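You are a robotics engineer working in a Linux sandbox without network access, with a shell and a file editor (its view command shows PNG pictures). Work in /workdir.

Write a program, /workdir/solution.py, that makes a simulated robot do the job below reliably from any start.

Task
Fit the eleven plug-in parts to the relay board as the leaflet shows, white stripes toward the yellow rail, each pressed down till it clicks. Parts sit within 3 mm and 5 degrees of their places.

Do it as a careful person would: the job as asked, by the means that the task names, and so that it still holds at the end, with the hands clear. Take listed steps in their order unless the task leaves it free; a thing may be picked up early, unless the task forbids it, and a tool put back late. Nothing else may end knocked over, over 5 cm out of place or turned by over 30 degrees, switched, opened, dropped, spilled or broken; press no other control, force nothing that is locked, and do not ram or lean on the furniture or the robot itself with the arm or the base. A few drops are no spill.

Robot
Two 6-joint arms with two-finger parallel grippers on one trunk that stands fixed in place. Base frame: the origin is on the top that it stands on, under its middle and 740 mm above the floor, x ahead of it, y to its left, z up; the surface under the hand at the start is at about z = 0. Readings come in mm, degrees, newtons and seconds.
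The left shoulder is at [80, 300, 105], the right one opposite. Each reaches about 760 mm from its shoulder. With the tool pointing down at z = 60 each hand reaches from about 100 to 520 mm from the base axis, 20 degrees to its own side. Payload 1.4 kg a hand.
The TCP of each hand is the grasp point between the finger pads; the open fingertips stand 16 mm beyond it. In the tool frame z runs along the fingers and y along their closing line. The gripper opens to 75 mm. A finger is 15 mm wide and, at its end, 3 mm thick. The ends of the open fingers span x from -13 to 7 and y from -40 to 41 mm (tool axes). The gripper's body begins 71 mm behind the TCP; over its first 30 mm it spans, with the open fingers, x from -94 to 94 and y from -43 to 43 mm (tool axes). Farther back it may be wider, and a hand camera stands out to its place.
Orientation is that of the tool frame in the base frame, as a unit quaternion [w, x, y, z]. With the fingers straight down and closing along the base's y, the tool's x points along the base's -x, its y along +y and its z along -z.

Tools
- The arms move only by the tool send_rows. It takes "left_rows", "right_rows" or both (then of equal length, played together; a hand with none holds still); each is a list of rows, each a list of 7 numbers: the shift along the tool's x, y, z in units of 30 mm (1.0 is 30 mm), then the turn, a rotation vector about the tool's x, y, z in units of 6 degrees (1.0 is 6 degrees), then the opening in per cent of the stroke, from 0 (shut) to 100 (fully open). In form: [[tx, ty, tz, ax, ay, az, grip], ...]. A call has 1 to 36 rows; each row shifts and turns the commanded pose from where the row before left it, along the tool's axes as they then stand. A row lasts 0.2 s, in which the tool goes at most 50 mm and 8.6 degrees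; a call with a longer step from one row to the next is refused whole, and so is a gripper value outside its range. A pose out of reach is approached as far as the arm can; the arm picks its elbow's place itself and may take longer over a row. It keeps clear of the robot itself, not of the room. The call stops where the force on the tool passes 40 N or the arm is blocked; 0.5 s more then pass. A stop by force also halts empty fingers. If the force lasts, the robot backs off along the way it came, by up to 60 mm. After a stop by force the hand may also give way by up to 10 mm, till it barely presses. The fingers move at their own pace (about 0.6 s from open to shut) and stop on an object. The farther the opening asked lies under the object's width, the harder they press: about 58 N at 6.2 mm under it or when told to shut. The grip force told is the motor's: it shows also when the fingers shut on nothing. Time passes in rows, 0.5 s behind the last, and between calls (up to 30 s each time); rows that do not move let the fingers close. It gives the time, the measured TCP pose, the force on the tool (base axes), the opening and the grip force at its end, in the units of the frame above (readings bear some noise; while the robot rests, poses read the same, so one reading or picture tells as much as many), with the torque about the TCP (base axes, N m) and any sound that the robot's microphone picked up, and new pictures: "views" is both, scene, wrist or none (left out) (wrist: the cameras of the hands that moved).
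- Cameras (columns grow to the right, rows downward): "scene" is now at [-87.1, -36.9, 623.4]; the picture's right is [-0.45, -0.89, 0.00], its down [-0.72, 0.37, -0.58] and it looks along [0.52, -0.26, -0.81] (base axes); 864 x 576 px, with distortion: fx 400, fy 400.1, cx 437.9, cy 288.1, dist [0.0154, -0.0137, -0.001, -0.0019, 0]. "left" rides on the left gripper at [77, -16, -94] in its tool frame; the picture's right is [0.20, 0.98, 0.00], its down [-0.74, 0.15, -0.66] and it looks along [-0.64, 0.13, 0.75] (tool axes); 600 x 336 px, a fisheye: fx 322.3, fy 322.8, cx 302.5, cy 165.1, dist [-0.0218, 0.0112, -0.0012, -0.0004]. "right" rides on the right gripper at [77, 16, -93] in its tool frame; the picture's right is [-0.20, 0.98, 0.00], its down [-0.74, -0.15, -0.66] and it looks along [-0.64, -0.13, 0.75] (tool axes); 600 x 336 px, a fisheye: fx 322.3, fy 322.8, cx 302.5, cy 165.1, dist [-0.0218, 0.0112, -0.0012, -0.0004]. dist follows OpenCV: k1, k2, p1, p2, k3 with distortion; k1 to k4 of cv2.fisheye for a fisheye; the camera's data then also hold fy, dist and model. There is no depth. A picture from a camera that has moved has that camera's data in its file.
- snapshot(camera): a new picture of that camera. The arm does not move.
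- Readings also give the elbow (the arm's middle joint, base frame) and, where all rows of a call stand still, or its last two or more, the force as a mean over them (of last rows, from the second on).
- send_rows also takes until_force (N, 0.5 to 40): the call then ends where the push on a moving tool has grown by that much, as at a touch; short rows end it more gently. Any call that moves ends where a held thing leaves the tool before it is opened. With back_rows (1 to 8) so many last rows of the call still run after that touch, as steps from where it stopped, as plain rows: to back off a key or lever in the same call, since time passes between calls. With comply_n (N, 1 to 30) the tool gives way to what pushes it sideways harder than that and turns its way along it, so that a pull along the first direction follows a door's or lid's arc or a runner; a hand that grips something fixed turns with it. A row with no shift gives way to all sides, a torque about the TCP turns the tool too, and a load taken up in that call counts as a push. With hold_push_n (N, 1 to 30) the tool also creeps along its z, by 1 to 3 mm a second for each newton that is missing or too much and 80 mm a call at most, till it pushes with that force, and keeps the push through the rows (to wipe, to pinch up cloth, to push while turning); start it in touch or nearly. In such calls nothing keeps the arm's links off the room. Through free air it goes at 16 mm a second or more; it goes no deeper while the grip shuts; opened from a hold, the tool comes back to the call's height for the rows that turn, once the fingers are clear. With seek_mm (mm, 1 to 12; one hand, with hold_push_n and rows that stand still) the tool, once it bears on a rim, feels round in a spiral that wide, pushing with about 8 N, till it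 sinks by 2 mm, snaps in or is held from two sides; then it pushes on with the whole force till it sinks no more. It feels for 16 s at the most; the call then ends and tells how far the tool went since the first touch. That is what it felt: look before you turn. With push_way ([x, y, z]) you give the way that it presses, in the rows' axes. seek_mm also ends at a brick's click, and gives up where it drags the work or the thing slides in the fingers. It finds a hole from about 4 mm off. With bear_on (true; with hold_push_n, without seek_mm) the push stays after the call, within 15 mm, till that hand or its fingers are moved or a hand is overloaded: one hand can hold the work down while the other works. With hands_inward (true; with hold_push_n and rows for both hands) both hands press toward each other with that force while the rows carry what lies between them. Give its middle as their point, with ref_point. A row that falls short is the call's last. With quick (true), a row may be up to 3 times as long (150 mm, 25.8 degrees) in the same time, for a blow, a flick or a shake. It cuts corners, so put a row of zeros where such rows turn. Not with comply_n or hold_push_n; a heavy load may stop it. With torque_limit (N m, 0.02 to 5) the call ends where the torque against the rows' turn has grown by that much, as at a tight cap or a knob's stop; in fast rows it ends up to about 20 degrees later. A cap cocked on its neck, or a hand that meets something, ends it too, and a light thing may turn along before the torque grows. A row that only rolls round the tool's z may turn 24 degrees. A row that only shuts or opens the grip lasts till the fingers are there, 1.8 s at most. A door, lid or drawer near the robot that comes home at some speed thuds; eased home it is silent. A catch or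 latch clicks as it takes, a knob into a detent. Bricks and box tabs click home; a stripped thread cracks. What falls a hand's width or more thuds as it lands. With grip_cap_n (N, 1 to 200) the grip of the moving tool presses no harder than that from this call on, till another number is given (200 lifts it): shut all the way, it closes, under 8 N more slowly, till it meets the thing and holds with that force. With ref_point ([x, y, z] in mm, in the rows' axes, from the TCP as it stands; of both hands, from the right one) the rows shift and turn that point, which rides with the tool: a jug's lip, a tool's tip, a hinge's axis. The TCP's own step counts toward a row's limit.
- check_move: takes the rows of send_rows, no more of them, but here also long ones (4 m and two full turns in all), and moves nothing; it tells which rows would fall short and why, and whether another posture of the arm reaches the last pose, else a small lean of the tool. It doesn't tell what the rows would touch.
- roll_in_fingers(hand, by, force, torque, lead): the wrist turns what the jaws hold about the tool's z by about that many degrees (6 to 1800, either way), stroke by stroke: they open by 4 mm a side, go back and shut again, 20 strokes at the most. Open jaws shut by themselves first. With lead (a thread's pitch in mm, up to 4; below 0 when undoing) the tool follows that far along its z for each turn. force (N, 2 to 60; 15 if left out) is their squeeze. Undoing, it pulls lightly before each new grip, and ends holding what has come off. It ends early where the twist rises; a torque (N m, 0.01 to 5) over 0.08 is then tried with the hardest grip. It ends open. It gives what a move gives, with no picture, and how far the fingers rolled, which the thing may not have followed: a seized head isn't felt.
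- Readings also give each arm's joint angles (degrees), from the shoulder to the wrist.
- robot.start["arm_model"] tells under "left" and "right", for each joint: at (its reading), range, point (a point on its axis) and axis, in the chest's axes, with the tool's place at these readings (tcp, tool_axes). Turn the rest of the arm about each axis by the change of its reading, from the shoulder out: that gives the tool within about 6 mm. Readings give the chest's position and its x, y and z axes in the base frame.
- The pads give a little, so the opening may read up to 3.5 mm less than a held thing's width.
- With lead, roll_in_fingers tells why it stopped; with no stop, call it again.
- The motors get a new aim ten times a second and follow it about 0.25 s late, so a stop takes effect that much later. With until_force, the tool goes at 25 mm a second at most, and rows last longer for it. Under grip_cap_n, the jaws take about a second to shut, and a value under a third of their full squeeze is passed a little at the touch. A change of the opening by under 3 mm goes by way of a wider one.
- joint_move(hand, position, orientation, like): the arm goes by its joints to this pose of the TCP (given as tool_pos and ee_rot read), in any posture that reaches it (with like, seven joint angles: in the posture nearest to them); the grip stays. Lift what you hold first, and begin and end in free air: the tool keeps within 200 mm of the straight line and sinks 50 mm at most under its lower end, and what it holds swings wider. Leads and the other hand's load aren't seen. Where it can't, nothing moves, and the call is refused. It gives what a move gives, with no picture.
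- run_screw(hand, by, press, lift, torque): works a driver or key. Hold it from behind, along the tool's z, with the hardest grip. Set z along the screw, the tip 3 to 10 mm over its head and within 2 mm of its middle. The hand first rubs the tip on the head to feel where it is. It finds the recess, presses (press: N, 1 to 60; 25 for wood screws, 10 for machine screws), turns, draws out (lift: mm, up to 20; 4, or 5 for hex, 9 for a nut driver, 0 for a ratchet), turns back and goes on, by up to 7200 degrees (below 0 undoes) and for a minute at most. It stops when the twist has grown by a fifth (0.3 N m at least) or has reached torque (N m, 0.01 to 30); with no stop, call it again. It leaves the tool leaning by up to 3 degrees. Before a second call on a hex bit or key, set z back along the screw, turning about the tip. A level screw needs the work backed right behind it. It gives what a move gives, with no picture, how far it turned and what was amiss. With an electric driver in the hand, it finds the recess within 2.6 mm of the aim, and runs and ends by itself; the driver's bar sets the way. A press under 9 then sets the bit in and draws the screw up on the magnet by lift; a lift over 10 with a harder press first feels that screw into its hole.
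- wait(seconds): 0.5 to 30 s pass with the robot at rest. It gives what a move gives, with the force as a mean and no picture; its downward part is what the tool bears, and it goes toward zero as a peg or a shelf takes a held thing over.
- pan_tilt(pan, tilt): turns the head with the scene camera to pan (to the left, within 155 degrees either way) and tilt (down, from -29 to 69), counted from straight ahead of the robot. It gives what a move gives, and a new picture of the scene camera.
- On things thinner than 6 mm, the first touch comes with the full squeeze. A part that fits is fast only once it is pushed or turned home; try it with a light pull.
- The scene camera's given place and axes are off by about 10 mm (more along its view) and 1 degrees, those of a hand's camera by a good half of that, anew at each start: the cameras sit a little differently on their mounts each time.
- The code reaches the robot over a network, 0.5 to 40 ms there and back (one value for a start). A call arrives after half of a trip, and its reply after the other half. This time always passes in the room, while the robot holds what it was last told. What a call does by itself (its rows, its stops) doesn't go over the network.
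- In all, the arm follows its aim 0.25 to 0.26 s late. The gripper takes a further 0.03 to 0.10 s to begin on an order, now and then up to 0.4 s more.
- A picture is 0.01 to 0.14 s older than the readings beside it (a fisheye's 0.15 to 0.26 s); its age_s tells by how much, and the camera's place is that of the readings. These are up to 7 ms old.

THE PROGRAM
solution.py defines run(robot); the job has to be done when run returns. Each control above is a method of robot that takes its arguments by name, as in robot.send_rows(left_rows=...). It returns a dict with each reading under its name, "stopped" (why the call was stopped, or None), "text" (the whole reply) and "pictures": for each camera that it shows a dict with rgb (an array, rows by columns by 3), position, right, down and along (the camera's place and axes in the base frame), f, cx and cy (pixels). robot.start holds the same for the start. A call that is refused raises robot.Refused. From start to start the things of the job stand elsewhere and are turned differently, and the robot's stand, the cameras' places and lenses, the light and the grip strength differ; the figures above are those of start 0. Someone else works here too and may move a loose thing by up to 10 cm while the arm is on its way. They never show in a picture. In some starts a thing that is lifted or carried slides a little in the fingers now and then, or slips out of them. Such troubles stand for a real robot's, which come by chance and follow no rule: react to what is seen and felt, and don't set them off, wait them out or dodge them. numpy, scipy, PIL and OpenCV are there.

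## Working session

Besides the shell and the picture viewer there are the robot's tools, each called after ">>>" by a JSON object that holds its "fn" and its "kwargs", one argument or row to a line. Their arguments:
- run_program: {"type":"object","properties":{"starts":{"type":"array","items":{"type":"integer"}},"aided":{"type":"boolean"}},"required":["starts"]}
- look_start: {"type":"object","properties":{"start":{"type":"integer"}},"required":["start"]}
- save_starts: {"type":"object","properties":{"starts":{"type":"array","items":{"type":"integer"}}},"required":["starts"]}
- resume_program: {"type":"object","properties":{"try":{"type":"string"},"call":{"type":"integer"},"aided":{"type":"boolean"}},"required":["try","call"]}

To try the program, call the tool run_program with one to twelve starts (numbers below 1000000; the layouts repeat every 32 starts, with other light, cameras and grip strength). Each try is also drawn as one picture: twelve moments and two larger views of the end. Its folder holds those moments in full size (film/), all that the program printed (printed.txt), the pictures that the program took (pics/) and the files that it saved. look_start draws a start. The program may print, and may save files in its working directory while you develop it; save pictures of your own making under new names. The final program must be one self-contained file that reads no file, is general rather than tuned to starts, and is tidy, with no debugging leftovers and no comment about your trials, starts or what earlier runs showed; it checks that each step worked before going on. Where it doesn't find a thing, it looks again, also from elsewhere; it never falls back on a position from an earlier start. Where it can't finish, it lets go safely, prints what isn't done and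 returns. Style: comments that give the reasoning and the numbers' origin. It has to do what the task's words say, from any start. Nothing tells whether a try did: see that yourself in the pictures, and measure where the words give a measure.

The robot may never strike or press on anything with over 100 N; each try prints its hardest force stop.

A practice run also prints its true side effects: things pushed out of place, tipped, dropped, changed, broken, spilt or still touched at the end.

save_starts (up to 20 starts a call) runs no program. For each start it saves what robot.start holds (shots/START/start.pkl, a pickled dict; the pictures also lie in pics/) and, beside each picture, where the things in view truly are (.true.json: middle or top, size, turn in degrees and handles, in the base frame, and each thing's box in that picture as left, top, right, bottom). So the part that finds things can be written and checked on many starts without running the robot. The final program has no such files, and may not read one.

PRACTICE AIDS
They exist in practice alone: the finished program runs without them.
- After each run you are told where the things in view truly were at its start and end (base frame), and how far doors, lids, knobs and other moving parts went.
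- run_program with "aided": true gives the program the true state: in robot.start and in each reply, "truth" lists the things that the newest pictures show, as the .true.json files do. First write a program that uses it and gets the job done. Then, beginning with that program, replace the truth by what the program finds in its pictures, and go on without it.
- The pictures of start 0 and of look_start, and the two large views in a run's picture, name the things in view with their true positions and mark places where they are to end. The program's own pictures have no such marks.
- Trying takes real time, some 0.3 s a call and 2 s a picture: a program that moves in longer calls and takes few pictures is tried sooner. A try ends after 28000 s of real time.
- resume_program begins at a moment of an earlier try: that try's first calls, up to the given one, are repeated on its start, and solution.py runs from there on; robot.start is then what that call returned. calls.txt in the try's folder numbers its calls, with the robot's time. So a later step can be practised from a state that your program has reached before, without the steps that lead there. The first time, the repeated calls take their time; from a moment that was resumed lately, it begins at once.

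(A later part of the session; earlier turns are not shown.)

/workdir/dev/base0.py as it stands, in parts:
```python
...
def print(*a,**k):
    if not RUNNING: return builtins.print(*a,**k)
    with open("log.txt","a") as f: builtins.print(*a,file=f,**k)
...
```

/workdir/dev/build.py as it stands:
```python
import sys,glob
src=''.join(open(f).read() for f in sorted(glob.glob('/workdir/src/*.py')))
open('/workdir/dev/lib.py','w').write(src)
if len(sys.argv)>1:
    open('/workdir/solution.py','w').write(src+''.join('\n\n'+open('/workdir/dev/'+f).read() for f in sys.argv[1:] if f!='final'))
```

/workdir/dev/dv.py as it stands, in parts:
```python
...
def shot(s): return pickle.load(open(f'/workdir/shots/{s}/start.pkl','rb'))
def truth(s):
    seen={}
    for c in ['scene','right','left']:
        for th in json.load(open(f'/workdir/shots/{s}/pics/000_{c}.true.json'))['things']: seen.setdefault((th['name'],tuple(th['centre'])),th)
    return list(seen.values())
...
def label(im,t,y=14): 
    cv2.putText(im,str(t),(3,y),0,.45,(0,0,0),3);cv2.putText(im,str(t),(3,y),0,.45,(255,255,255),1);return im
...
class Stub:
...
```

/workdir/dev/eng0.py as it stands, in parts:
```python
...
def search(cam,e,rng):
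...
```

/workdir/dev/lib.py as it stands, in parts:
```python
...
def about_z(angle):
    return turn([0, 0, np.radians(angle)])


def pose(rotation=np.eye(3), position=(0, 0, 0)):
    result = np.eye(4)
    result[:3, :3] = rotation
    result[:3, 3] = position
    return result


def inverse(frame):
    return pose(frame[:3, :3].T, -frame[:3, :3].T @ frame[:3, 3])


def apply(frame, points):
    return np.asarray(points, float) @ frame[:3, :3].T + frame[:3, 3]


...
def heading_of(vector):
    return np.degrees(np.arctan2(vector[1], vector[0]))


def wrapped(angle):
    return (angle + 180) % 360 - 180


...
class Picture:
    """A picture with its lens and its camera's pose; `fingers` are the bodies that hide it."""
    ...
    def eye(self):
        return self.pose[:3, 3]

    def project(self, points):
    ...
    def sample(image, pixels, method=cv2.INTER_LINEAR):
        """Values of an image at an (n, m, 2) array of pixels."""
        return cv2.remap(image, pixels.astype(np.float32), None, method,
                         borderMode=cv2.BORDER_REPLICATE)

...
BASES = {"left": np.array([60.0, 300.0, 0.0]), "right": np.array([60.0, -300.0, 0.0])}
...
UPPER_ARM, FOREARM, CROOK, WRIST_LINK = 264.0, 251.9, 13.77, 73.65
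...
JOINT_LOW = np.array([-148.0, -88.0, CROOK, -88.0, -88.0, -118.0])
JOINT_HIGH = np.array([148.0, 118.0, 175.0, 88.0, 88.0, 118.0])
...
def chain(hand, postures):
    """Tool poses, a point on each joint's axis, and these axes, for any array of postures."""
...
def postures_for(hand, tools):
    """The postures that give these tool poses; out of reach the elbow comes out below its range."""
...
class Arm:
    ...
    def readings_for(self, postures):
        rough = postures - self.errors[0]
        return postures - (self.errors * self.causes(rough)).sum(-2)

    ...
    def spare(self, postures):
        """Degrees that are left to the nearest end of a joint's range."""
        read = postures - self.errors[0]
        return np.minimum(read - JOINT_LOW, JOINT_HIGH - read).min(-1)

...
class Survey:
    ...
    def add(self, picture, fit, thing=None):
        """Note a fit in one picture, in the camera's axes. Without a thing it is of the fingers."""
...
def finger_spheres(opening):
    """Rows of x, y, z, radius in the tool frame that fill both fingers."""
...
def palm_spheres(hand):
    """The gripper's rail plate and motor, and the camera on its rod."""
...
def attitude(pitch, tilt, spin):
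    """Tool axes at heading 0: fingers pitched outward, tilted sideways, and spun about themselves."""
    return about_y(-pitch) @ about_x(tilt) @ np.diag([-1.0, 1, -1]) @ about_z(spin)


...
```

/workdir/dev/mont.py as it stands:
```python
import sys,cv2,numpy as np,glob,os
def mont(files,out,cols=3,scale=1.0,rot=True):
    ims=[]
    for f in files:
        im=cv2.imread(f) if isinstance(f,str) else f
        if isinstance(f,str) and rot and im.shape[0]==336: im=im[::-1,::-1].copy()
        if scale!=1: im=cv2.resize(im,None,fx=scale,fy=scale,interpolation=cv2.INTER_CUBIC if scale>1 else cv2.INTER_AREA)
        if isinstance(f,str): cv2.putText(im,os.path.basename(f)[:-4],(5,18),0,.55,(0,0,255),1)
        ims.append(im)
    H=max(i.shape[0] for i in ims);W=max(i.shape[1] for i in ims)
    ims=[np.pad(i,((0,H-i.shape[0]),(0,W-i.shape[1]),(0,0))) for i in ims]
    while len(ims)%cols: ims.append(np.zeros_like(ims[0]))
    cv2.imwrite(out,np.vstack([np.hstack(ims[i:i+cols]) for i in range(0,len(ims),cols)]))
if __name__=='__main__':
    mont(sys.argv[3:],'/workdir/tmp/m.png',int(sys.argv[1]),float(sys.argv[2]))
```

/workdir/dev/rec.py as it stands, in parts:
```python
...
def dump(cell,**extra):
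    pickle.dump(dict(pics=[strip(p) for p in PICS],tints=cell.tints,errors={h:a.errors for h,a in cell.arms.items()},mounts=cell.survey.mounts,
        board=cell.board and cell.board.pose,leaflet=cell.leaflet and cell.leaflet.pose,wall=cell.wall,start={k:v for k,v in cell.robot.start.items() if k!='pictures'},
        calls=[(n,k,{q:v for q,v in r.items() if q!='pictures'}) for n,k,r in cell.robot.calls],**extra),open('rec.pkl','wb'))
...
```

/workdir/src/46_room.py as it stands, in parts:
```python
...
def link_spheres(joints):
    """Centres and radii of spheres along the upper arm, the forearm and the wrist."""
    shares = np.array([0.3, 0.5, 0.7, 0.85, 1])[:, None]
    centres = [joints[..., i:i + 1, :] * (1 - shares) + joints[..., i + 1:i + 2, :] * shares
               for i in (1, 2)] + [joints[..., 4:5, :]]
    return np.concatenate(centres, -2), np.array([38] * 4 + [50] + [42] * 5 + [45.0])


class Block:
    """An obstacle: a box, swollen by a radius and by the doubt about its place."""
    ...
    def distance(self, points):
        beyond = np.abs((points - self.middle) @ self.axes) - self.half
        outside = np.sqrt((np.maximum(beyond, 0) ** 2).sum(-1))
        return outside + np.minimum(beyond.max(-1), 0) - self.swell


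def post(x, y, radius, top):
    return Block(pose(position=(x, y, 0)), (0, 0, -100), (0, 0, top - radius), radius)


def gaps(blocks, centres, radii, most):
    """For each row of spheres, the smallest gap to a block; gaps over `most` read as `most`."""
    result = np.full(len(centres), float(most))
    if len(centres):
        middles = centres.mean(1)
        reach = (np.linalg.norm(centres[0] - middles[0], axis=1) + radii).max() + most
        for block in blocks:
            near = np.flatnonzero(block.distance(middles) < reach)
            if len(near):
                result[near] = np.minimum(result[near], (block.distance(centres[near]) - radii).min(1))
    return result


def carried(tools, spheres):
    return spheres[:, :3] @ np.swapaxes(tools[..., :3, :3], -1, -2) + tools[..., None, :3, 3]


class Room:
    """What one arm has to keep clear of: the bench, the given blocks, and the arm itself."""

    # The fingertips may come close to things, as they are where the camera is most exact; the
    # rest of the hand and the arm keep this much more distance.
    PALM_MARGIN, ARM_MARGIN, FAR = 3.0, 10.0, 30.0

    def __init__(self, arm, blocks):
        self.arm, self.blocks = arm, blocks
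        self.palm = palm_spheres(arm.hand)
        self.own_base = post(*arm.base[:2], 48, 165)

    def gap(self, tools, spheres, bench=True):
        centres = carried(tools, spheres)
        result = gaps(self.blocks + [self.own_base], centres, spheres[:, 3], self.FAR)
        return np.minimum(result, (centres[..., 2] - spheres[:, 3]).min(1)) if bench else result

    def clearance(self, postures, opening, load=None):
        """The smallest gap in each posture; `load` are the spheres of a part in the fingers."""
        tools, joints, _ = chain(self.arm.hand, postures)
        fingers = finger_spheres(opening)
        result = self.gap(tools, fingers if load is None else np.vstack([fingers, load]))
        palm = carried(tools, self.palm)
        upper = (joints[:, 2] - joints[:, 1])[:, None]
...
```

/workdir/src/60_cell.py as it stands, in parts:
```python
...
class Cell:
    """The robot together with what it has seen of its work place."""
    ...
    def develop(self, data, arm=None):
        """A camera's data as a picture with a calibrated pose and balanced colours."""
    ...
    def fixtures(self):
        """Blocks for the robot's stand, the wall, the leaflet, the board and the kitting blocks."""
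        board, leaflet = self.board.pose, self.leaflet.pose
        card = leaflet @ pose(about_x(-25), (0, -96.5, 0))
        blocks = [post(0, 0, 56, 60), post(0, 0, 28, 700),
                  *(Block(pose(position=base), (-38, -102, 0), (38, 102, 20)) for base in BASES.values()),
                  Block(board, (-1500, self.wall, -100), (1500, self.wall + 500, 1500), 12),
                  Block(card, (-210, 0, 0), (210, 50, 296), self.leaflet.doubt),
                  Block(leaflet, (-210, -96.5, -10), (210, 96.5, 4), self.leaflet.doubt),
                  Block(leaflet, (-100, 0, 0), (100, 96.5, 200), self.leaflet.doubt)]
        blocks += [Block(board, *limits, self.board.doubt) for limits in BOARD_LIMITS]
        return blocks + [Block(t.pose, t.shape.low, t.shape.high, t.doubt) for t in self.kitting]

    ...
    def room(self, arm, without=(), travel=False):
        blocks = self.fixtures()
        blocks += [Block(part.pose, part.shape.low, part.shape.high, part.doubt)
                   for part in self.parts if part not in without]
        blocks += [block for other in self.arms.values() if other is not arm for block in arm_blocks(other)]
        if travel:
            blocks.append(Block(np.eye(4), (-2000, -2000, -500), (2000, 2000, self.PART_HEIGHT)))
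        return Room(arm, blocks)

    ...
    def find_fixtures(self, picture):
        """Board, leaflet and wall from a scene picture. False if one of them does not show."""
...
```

```bash
cd /workdir; export OMP_NUM_THREADS=1 OPENBLAS_NUM_THREADS=1; cat > /tmp/a.py <<'E'
import sys;sys.path.insert(0,'/workdir/dev')
from dv import *
import re
from scipy.optimize import minimize
O=pickle.load(open('runs/010_start7/probe.pkl','rb'))+pickle.load(open('runs/010_start9/probe.pkl','rb'))
data=[]
for h,P,t in O:
    m=re.search(r'\(row (\d+): ([^;]*)',t)
    if not m:data.append((h,P[-1],0))
    elif 'body' in m[2]:k=int(m[1]);data+=[(h,P[k],1),(h,P[k-1],0)]
    else:print(m[2])
y=np.array([d[2] for d in data]);print(len(y),y.sum())
pickle.dump(data,open('tmp/self.pkl','wb'))
def seg(p,a,b):
    d=b-a;s=np.clip((p-a)@d/(d@d),0,1);return np.linalg.norm(p-a-s[:,None]*d,axis=1)
F=[]
for h,p,_ in data:
    T,J,_=chain(h,p);pal=palm_spheres(h);fs=finger_spheres(75);row=[]
    for S in (fs,pal[:25],pal[25:29],pal[29:]):
        c=apply(T,S[:,:3]);B=BASES[h]
        row+=[(seg(c,B-[0,0,100],B+[0,0,117])-48-S[:,3]).min(),(seg(c,J[1],J[2])-38-S[:,3]).min(),(seg(c,J[2],J[3])-38-S[:,3]).min(),(seg(c,np.zeros(3),np.array([0,0,700]))-28-S[:,3]).min()]
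    F.append(row)
F=np.array(F);names=[a+'/'+b for a in('fing','plate','motor','cam') for b in('base','upper','fore','post')]
for i,n in enumerate(names):print(n,np.percentile(F[y==0,i],[0,1,5,20]).round(),np.percentile(F[y==1,i],[0,5,20,50]).round())
use=[0,1,4,5,8,9,12,13]
g=F[:,use].min(1);print(np.percentile(g[y==1],[0,10,50,90,97,99,100]),np.percentile(g[y==0],[0,1,5,10,30]))
for i in np.argsort(-g*y)[:25]:
    h,p,_=data[i];T=chain(h,p)[0];print(h,p.round(),(about_z(-p[0])@(T[:3,3]-BASES[h])).round(),F[i,use].round(),F[i,[3,7,15]].round())
E
python3 /tmp/a.py
```

```text
1386 486
fing/base [-9.  5. 16. 27.] [-29.   1.  11.  38.]
fing/upper [ 4.  9. 13. 25.] [-8. -0.  8. 39.]
fing/fore [ 94.  99. 106. 114.] [ 97. 107. 116. 125.]
fing/post [ -9.  24.  65. 148.] [-12.  67. 138. 279.]
plate/base [ 3. 18. 27. 40.] [-4. 15. 25. 50.]
plate/upper [12. 18. 25. 37.] [ 2. 14. 22. 47.]
plate/fore [77. 81. 86. 96.] [ 80.  89.  97. 106.]
plate/post [ -8.  34.  74. 160.] [-18.  72. 155. 283.]
motor/base [ 3. 14. 32. 57.] [-7. 32. 47. 72.]
motor/upper [-1. 12. 30. 55.] [-9. 28. 45. 70.]
motor/fore [-3. -3. -2. -2.] [-3. -2. -2. -2.]
motor/post [  4.  36.  87. 169.] [ -3.  80. 165. 284.]
cam/base [-12.  -3.   5.  17.] [-25.  -7.   2.  37.]
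cam/upper [-13.  -8.  -2.   8.] [-20. -13.  -5.  25.]
cam/fore [40. 44. 52. 64.] [41. 55. 68. 76.]
cam/post [-24.  36.  96. 178.] [ -8. 100. 179. 266.]
[-29.43 -11.72   1.83  34.45  54.01  94.76 120.33] [-12.93  -8.68  -3.19   1.44  10.45]
left [-64.  11. 133.  50.  37. -85.] [ 213. -135.   28.] [122. 120. 133. 132. 151. 140. 193. 176.] [ 6. 62. -1.]
left [-82.  19. 107.  71.  23.  53.] [244. -34.  39.] [169. 149. 187. 158. 222. 180. 145. 118.] [ -1. -18.  79.]
left [-73. -25. 142.  36.  29. -54.] [ 223. -111.   94.] [121. 111. 123. 116. 129. 125. 133. 132.] [-12.  41.  92.]
right [ 86. -17. 147.  34.  42. 101.] [239. -79.  30.] [116. 109. 122. 114. 113. 107. 161. 151.] [92. 83. -8.]
left [-72.  19. 108.  74.  20. -22.] [220. -72.  60.] [150. 142. 176. 149. 211. 174. 156.  99.] [13. 36. 54.]
left [-87.  25. 109.  69. -17. -24.] [220.  32.  13.] [163. 162. 189. 162. 217. 179. 125.  94.] [20. 28. 40.]
right [ 70. -19. 141.  27. -28.  28.] [250.  96.  74.] [160. 150. 155. 145. 149. 142.  95.  92.] [-7. 44. 97.]
right [ 60.  -2. 145.  50. -38.  93.] [165. 138.  34.] [ 73.  72.  74.  74.  97.  87. 146. 137.] [32. 82. 17.]
right [ 79. -20. 143.  29. -13.  21.] [240.  53.  45.] [147. 138. 142. 131. 136. 131.  75.  68.] [ 6. 34. 95.]
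left [ 78.   6. 146.  53. -49.  64.] [135. 152.  49.] [ 65.  70.  78.  80.  91.  84. 120. 104.] [380. 400. 414.]
left [-91.  -1. 125.  77.  10.  75.] [153.  13.  57.] [ 63.  59.  97.  85. 128. 113. 123. 113.] [ 38.  26. 103.]
right [-81.  13. 126.  75.  -0. -72.] [141. -41.  26.] [ 57.  64. 103.  88. 131. 114. 137. 121.] [378. 426. 434.]
right [-74.  -3. 144.  58.  35. -74.] [ 138. -131.   44.] [ 58.  56.  74.  69.  89.  79. 122. 113.] [380. 400. 426.]
left [-83.  -5. 150.  46.  42. -41.] [ 121. -134.   36.] [55. 59. 66. 62. 86. 77. 89. 81.] [ 49.  48. 119.]
right [  68.    5.  128.   81.  -24. -109.] [142.  31.  36.] [ 54.  55.  93.  80. 115.  99. 141. 133.] [ 72.  63. 162.]
right [ 39. -21. 157.  41. -51. 103.] [157. 156.  72.] [ 67.  66.  57.  58.  62.  54. 115. 110.] [ 69. 137. 104.]
right [-47.  11. 142.  52.  31. -42.] [ 116. -110.    3.] [53. 62. 72. 71. 99. 95. 71. 60.] [378. 396. 393.]
right [ 64.  14. 126.  73.  -9. -45.] [130.  -5.  26.] [ 52.  65.  98.  84. 135. 118.  75.  54.] [107.  85. 175.]
right [ 79.   2. 130.  72. -13.  55.] [135.  72.  51.] [ 62.  52.  86.  75. 116. 104. 140. 123.] [49. 61. 80.]
left [-88. -13. 131.  49.   9. -10.] [216. -34.  59.] [144. 134. 141. 131. 157. 150.  57.  51.] [-2. -6. 85.]
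right [-59.  19. 122.  85.  -5. -96.] [134. -29.  28.] [ 51.  58. 108.  87. 130. 107. 167. 143.] [376. 420. 491.]
left [-39. -32. 159.  38.  44. -45.] [ 128. -137.   56.] [55. 57. 58. 53. 55. 49. 64. 63.] [ 72. 134. 134.]
right [-81. -14. 133.  67.   1. -44.] [143. -35.  60.] [ 58.  48.  74.  67. 109. 102.  60.  52.] [384. 398. 343.]
left [ 77.  14. 124.  83. -19. -96.] [137.  13.  30.] [ 48.  58. 101.  85. 128. 107. 160. 142.] [374. 426. 472.]
left [-80.  37. 108.  80.   3.  16.] [170.   3.  11.] [105. 124. 166. 135. 195. 160. 118.  46.] [31. 25. 86.]
```

```bash
cd /workdir; export OMP_NUM_THREADS=1 OPENBLAS_NUM_THREADS=1; cat > /tmp/a.py <<'E'
import sys;sys.path.insert(0,'/workdir/dev')
from dv import *
from scipy.optimize import minimize
data=pickle.load(open('tmp/self.pkl','rb'));y=np.array([d[2] for d in data])
def seg(p,a,b):
    d=(b-a)[:,None];q=p-a[:,None];s=np.clip((q*d).sum(-1)/(d*d).sum(-1),0,1);return np.linalg.norm(q-s[...,None]*d,axis=-1)
TT=np.array([chain(h,p)[0] for h,p,_ in data]);J=np.array([chain(h,p)[1] for h,p,_ in data]);B=J[:,0];side=np.array([-1 if h=='left' else 1 for h,_,_ in data])
def W(c):
    c=np.array(c,float)[None]*np.c_[np.ones(len(y)),side,np.ones(len(y))][:,None];return c@np.swapaxes(TT[:,:3,:3],1,2)+TT[:,None,:3,3]
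fs=finger_spheres(75);pal=palm_spheres('right')
groups=dict(fing=fs,plate=pal[:25],motor=pal[25:29],cam=pal[29:])
C={k:W(v[:,:3]) for k,v in groups.items()}
Z=np.zeros_like(B)
def feats(q):
    F=[]
    for k,S in groups.items():
        c=C[k];r=S[:,3]
        bx=np.abs(c-B[:,None])-[q[0],q[1],q[2]];pl=np.linalg.norm(np.maximum(bx,0),axis=-1)+np.minimum(bx.max(-1),0)
        F+=[(seg(c,B-[0,0,100],B+[0,0,q[3]])-r).min(1)-48,(seg(c,J[:,1],J[:,2])-r).min(1)-38,(seg(c,Z,Z+[0,0,700])-r).min(1)-28,(pl-r).min(1)]
    return np.array(F).T
def loss(x):
    g=(feats(x[16:]*10)-x[:16]*10).min(1);return np.logaddexp(0,np.where(y,g,-g)/3).mean()
x=np.r_[np.ones(16)*1.5,3.8,10.2,2,11.7]
x=minimize(loss,x,method='L-BFGS-B',options=dict(maxiter=60,eps=1e-3)).x
F=feats(x[16:]*10)-x[:16]*10;g=F.min(1);print(loss(x),'\n',x[:16].reshape(4,4)*10,x[16:]*10,'\n',np.bincount(F.argmin(1)[y==1],minlength=16).reshape(4,4))
print(np.percentile(g[y==1],[0,10,50,90,97,99,100]),np.percentile(g[y==0],[0,1,5,10,30]))
for i in np.argsort(-g*y)[:12]:
    h,p,_=data[i];T=chain(h,p)[0];print(h,p.round(),((T[:3,3]-BASES[h])).round(),g[i].round(),F[i].argmin())
E
python3 /tmp/a.py
```

```text
0.32726614834630724 
 [[-13.14   9.33  -0.76  15.7 ]
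 [  3.26  18.    -0.4   22.95]
 [  9.79  -3.65   4.56   9.55]
 [  7.75  -5.7   -7.28   6.48]] [ 16.47  92.5   50.86 102.71] 
 [[  0 115   4  99]
 [  1  41   4   8]
 [  7   0   2   0]
 [110  83   2  10]]
[-32.71 -11.68  -4.51   2.57   6.73  11.82  25.05] [-19.87  -6.51  -2.66   0.12   5.06]
left [-80.  37. 108.  80.   3.  16.] [  33. -167.   11.] 25.0 6
left [-72.  19. 108.  74.  20. -22.] [  -2. -232.   60.] 14.0 2
left [ 25. -34. 140.  58. -49.  10.] [ 67. 174. 132.] 13.0 13
right [-60. -46. 139.  74. -21. 104.] [154. -71. 128.] 13.0 5
right [ 95.   9. 135.  82. -40.  11.] [-121.   74.  100.] 12.0 3
left [-87.  25. 109.  69. -17. -24.] [  45. -218.   13.] 12.0 10
right [ -8. -39. 134.  82. -32. -52.] [ 98.  45. 115.] 11.0 12
right [-36. -21. 137.  59.  27. -12.] [  70. -154.   77.] 9.0 13
left [  3.   2. 142.  57. -35.  15.] [104. 110.  30.] 9.0 13
right [ 60.  -2. 145.  50. -38.  93.] [-36. 212.  34.] 9.0 7
right [-51.  16. 140.  74. -24.  64.] [128.   9.  38.] 8.0 7
right [-11. -31. 137.  75. -12. -36.] [95. -9. 79.] 8.0 13
```

```bash
cd /workdir; export OMP_NUM_THREADS=1 OPENBLAS_NUM_THREADS=1; python3 - <<'E'
p='src/46_room.py';s=open(p).read()
a=s.index('def gaps(')
s=s[:a]+'''def gaps(blocks, centres, radii, most):
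    """The gap between each row of spheres and each block; gaps over `most` read as `most`."""
    result = np.full((len(centres), len(blocks)), float(most))
    if len(centres):
        middles = centres.mean(1)
        reach = (np.linalg.norm(centres - middles[:, None], axis=2) + radii).max() + most
        for column, block in enumerate(blocks):
            near = np.flatnonzero(block.distance(middles) < reach)
            if len(near):
                result[near, column] = np.minimum((block.distance(centres[near]) - radii).min(1), most)
    return result


def carried(tools, spheres):
    return spheres[:, :3] @ np.swapaxes(tools[..., :3, :3], -1, -2) + tools[..., None, :3, 3]


def fold_gaps(arm, postures, opening):
    """How far the hand is from where the robot stops it short of its own upper arm, base and
    base plate. The robot reckons by its readings, and with these thick sizes (from check_move)."""
    tools, joints, _ = chain(arm.hand, arm.readings_for(postures))
    fingers, palm = finger_spheres(opening)[::3], palm_spheres(arm.hand)
    spheres = np.vstack([fingers, palm])
    thickness = np.r_[np.full(len(fingers), 47), np.where(palm[:, 2] > -80, 56, 34)]
    centres, upper = carried(tools, spheres), (joints[:, 2] - joints[:, 1])[:, None]
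    offsets = centres - joints[:, None, 1]
    share = np.clip((offsets * upper).sum(-1, keepdims=True) / UPPER_ARM ** 2, 0, 1)
    result = np.linalg.norm(offsets - share * upper, axis=-1) - thickness
    plate = Block(pose(position=arm.base), (-17, -92, 0), (17, 92, 51), 17)
    column = post(*arm.base[:2], 55, 158).distance(centres) + 12 * (thickness == 47)
    return (np.minimum(result, np.minimum(plate.distance(centres), column)) - spheres[:, 3]).min(1)


def flat_top(height):
    return Block(np.eye(4), (-3000, -3000, -500), (3000, 3000, height))


class Room:
    """What one arm has to keep clear of."""

    # The fingertips may come close to things, as they are where the camera is most exact; the
    # rest of the hand and the arm keep this much more distance. Gaps over FAR do not matter.
    PALM_MARGIN, ARM_MARGIN, FAR = 3.0, 10.0, 40.0

    def __init__(self, arm, blocks):
        self.arm, self.blocks = arm, blocks
        self.palm = palm_spheres(arm.hand)

    def gaps(self, postures, opening, load=None, most=FAR):
        """For each posture, the gap to each block; `load` are the spheres of a carried part."""
        tools, joints, _ = chain(self.arm.hand, postures)
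        fingers = finger_spheres(opening) if load is None else np.vstack([finger_spheres(opening), load])
        groups = [(carried(tools, fingers), fingers[:, 3]),
                  (carried(tools, self.palm), self.palm[:, 3] + self.PALM_MARGIN)]
        links, radii = link_spheres(joints)
        groups += [(links[:, part], radii[part] + self.ARM_MARGIN) for part in (slice(5), slice(5, None))]
        return np.min([gaps(self.blocks, *group, most) for group in groups], 0)

    def clearance(self, postures, opening, load=None, most=FAR):
        """The smallest gap in each posture; negative also where the robot would refuse it."""
        result = self.gaps(postures, opening, load, most).min(1, initial=most)
        return np.where(fold_gaps(self.arm, postures, opening) > 2, result, -1) if len(postures) else result

    def route(self, start, goal, opening, load=None, margin=10.0):
        """Postures to swing through from start to goal, or None. A way costs its length, and
        more where it is close to things. Near its ends it may be as tight as the ends are."""
        stations = [start, goal]
        for end in (start, goal):
            drawn_back = np.r_[end[0], -15, 100, 55, 0, end[5]]
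            stations += [end + [swing, -lift, 0, 0, 0, 0] for swing, lift in ((0, 5), (0, 12), (0, 25), (-9, 6), (9, 6))]
            stations += [end + [0, -12, 14, 0, 0, 0], end + [0, 0, -15, -10, 0, 0],
                         (end + drawn_back) / 2 - [0, 8, 0, 0, 0, 0], drawn_back, drawn_back * [1, 1, 1, 1, 1, 0]]
        stations = np.array(stations)
        lengths = np.linalg.norm((stations[:, None] - stations) * [1, 1, 1, 0.5, 0.5, 0.3], axis=2) + 4

        def all_gaps(postures):
            # The robot's own sizes include a margin, so next to none is added to them.
            own = 3 * fold_gaps(self.arm, postures, opening) + margin - 3
            return np.c_[self.gaps(postures, opening, load), np.minimum(own, self.FAR)]

        at_ends, tcps = all_gaps(stations[:2]), chain(self.arm.hand, stations[:2])[0][:, :3, 3]

        @functools.cache
        def cost(i, j):
            postures = np.linspace(stations[i], stations[j], int(lengths[i, j] / 2) + 2)
            found = all_gaps(postures)
            gone = np.linalg.norm(chain(self.arm.hand, postures)[0][:, None, :3, 3] - tcps, axis=2)
            if (found < np.minimum((at_ends - 2.5 + 0.1 * gone[..., None]).min(1), margin)).any():
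                return np.inf
            return lengths[i, j] * (1 + 4 * (((1 - found / self.FAR) ** 2).max(1)).mean())

        # A leg is first queued at its length alone, and looked at only when its turn comes.
        queue, done = [(0.0, 0.0, True, [0])], set()
        while queue:
            _, spent, priced, way = heapq.heappop(queue)
            here = way[-1]
            if here in done:
                continue
            if not priced:
                spent += cost(*way[-2:])
                if spent < np.inf:
                    heapq.heappush(queue, (spent + lengths[here, 1] - 4, spent, True, way))
            elif here == 1:
                return list(stations[way[1:]])
            else:
                done.add(here)
                for station in set(range(len(stations))) - done:
                    if station == 1 or self.arm.spare(stations[station]) > 2:
                        hope = spent + lengths[here, station] + lengths[station, 1] - 4
                        heapq.heappush(queue, (hope, spent, False, way + [station]))
        return None
'''
open(p,'w').write(s)
p='src/60_cell.py';s=open(p).read()
s=s.replace('''        if travel:
            blocks.append(Block(np.eye(4), (-2000, -2000, -500), (2000, 2000, self.PART_HEIGHT)))
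        return Room(arm, blocks)''','''        return Room(arm, blocks + [flat_top(self.PART_HEIGHT if travel else 0)])''')
s=s.replace("post(0, 0, 28, 700)","post(0, 0, 32, 700)")
open(p,'w').write(s)
E
python3 dev/build.py; cat > /tmp/a.py <<'E'
import sys;sys.path.insert(0,'/workdir/dev')
from dv import *
ims=[]
for s in (0,9,8,2):
    st=shot(s);c=Cell(Stub(st));P=c.develop(st['pictures']['scene']);c.find_fixtures(P)
    im=Picture.sample(P.rgb,P.project(np.stack(np.meshgrid(np.arange(1000,-150,-2.5),np.arange(700,-1100,-2.5),0.,indexing='ij'),-1)[:,:,0]))[:,:,::-1].clip(0,255).astype(np.uint8).copy()
    px=lambda p:(int((700-p[1])/2.5),int((1000-p[0])/2.5))
    for q in range(32):
        if not hasattr(lib,'B%d'%q):
            cc=Cell(Stub(shot(q)));cc.find_fixtures(cc.develop(shot(q)['pictures']['scene']));setattr(lib,'B%d'%q,cc.board.pose)
        B=getattr(lib,'B%d'%q)
        if abs(heading_of(B[:,0])-heading_of(c.board.pose[:,0]))<10 and np.linalg.norm(B[:2,3]-c.board.pose[:2,3])<50:
            for t in truth(q):
                if t['name'] not in('leaflet','kitting block'):cv2.circle(im,px(t['centre']),2,(0,0,255),-1)
    for b in BASES.values():cv2.circle(im,px(b),int(700/2.5),(0,255,255),1)
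    ims.append(label(im,s))
cv2.imwrite('tmp/m.png',np.vstack([np.hstack(ims[:2]),np.hstack(ims[2:])]))
A=[]
for q in range(32):
    for t in truth(q):
        if t['name'] not in('leaflet','kitting block'):
            c=np.array(t['centre']);A.append(apply(inverse(getattr(lib,'B%d'%q)),c));r=[np.linalg.norm((c-b)[:2]) for b in BASES.values()]
            if min(r)>660:print(q,t['name'],c,t['yaw'],t['tilt'],np.round(r),'rel yaw',round(wrapped(t['yaw']-heading_of(c-BASES['right']))))
print(np.min(A,0),np.max(A,0))
E
python3 /tmp/a.py
```

```text
2 six-way terminal block [ 766. -350.   13.] 19.0 0 [960. 708.] rel yaw 23
3 blue relay [ 746. -321.   19.] -123.0 0 [925. 686.] rel yaw -121
10 processor module [ 790. -233.   13.] -108.0 0 [904. 733.] rel yaw -113
15 yellow fuse [ 752. -464.    5.] -88.0 88 [1031.  711.] rel yaw -75
16 blue relay [ 780. -455.   14.] -128.0 90 [1043.  736.] rel yaw -116
18 processor module [ 805. -292.   13.] 87.0 0 [952. 745.] rel yaw 86
18 six-way terminal block [ 783. -418.   13.] -6.0 0 [1019.  733.] rel yaw 3
19 blue relay [ 764. -434.   19.] 116.0 0 [1017.  717.] rel yaw 127
19 three-way terminal block [ 679. -587.   13.] -26.0 0 [1082.  682.] rel yaw -1
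21 yellow fuse [ 815. -344.    5.] -99.0 88 [992. 756.] rel yaw -96
22 processor module [ 746. -504.   13.] -33.0 0 [1057.  716.] rel yaw -16
22 three-way terminal block [ 703. -456.   13.] 168.0 0 [992. 662.] rel yaw -178
25 processor module [ 768. -425.   13.] -156.0 0 [1013.  719.] rel yaw -146
27 blue relay [ 780. -397.   19.] 46.0 0 [1002.  727.] rel yaw 54
29 blue relay [ 798. -397.   19.] 25.0 0 [1015.  744.] rel yaw 32
30 yellow fuse [ 786. -386.    5.] 120.0 88 [999. 731.] rel yaw 127
31 processor module [ 729. -391.   13.] -165.0 0 [962. 675.] rel yaw -157
[-468.77 -274.39    4.58] [449.38 231.64  23.07]
```

View /workdir/tmp/m.png

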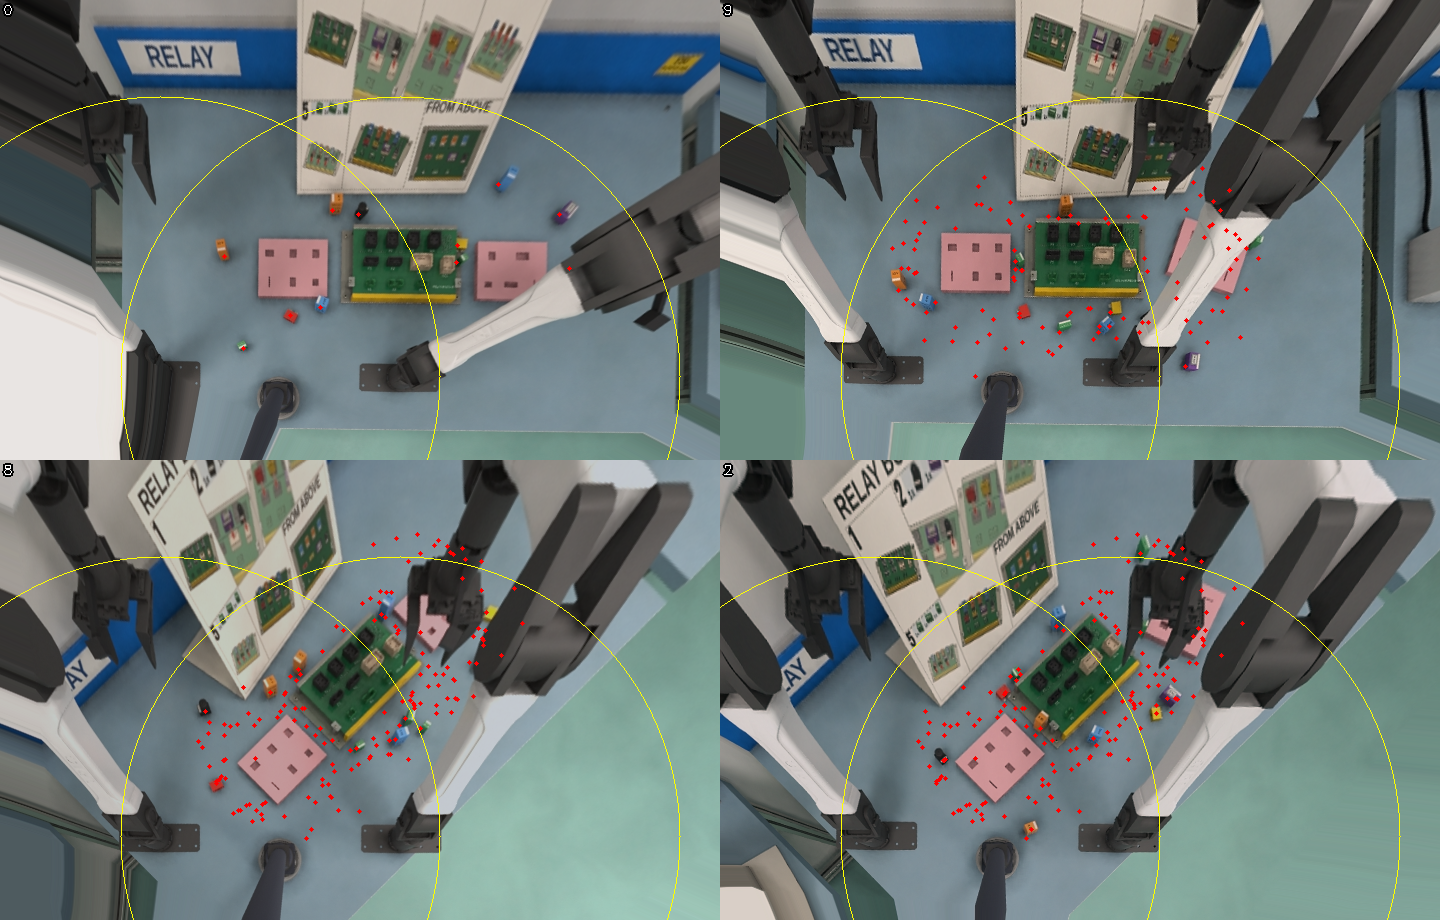

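```bash
cd /workdir; export OMP_NUM_THREADS=1 OPENBLAS_NUM_THREADS=1; cat > /tmp/a.py <<'E'
import sys;sys.path.insert(0,'/workdir/dev')
from dv import *
pal=palm_spheres('right');base=BASES['right']
def reach(R,h):
    # fingertip (mid between the tips) at height h; farthest radius
    rs=np.arange(600,800,1.);T=np.tile(pose(R),(len(rs),1,1));T[:,:3,3]=base+np.c_[rs,0*rs,h+0*rs]-R@[0,0,14]
    P=postures_for('right',T);ok=(np.minimum(P-JOINT_LOW,JOINT_HIGH-P).min(1)>0)&(P[:,2]>22)
    return rs[ok].max() if ok.any() else 0
for floor in (0,12):
  print('floor',floor)
  for h in (5,10,20,26,33):
    row=[]
    for spin in (0,10,20,30,40,50,60,75,90,110,-20,-40,-60,-90):
        best=(0,0,0)
        for pitch in range(40,85,2):
          for tilt in (-15,0,15):
            R=attitude(pitch,tilt,spin);z=((pal[:,:3]-[0,0,14])@R[2])+h-pal[:,3]
            if z.min()>floor+3:best=max(best,(reach(R,h),pitch,round(np.degrees(np.arcsin(abs(R[2,1]))))))
        row.append('%d:%d/%d/%d'%(spin,*best))
    print(h,' '.join(row))
E
python3 /tmp/a.py
```

```text
floor 0
5 0:675/46/0 10:684/48/7 20:693/50/15 30:705/56/33 40:721/56/32 50:743/62/43 60:760/68/53 75:762/64/57 90:767/64/64 110:756/56/56 -20:677/46/14 -40:699/50/29 -60:728/56/46 -90:767/64/64
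10 0:682/48/0 10:691/50/8 20:700/52/16 30:711/58/33 40:733/60/34 50:748/64/44 60:764/70/54 75:770/68/61 90:771/66/66 110:761/58/58 -20:684/48/15 -40:706/52/30 -60:734/58/47 -90:771/66/66
20 0:696/52/0 10:705/54/8 20:714/56/16 30:729/60/26 40:744/64/35 50:757/68/45 60:772/72/52 75:780/74/66 90:781/72/72 110:769/62/61 -20:698/52/16 -40:718/56/32 -60:744/62/50 -90:781/72/72
26 0:703/54/0 10:711/56/8 20:720/58/17 30:735/62/26 40:749/66/36 50:766/72/47 60:777/78/58 75:785/78/69 90:786/76/76 110:777/66/63 -20:705/54/16 -40:724/58/33 -60:749/64/51 -90:786/76/76
33 0:717/58/0 10:717/58/8 20:732/62/18 30:740/64/27 40:754/68/37 50:769/74/47 60:782/78/55 75:789/82/71 90:789/80/80 110:780/68/65 -20:711/56/16 -40:730/60/34 -60:759/68/53 -90:789/80/80
floor 12
5 0:658/42/0 10:667/44/7 20:675/48/25 30:688/48/22 40:706/52/30 50:724/56/39 60:740/60/49 75:746/58/52 90:747/56/56 110:739/50/51 -20:660/42/13 -40:675/44/27 -60:707/50/42 -90:747/56/56
10 0:665/44/0 10:666/46/18 20:684/48/15 30:695/50/23 40:713/54/31 50:730/58/41 60:751/64/51 75:751/60/53 90:758/60/60 110:745/52/53 -20:668/44/14 -40:682/46/28 -60:714/52/43 -90:758/60/60
20 0:680/48/0 10:681/48/7 20:698/52/16 30:708/54/24 40:725/58/33 50:747/64/44 60:764/70/54 75:765/66/59 90:767/64/64 110:755/56/56 -20:682/48/15 -40:696/50/29 -60:726/56/46 -90:767/64/64
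26 0:687/50/0 10:696/52/8 20:705/54/16 30:715/56/24 40:731/60/34 50:752/66/44 60:768/72/55 75:773/70/62 90:775/68/68 110:764/60/59 -20:689/50/15 -40:703/52/30 -60:738/60/49 -90:775/68/68
33 0:694/52/0 10:702/54/8 20:711/56/16 30:727/60/26 40:743/64/35 50:761/70/46 60:774/76/57 75:780/74/66 90:781/72/72 110:768/62/61 -20:695/52/16 -40:716/56/32 -60:743/62/50 -90:781/72/72
```

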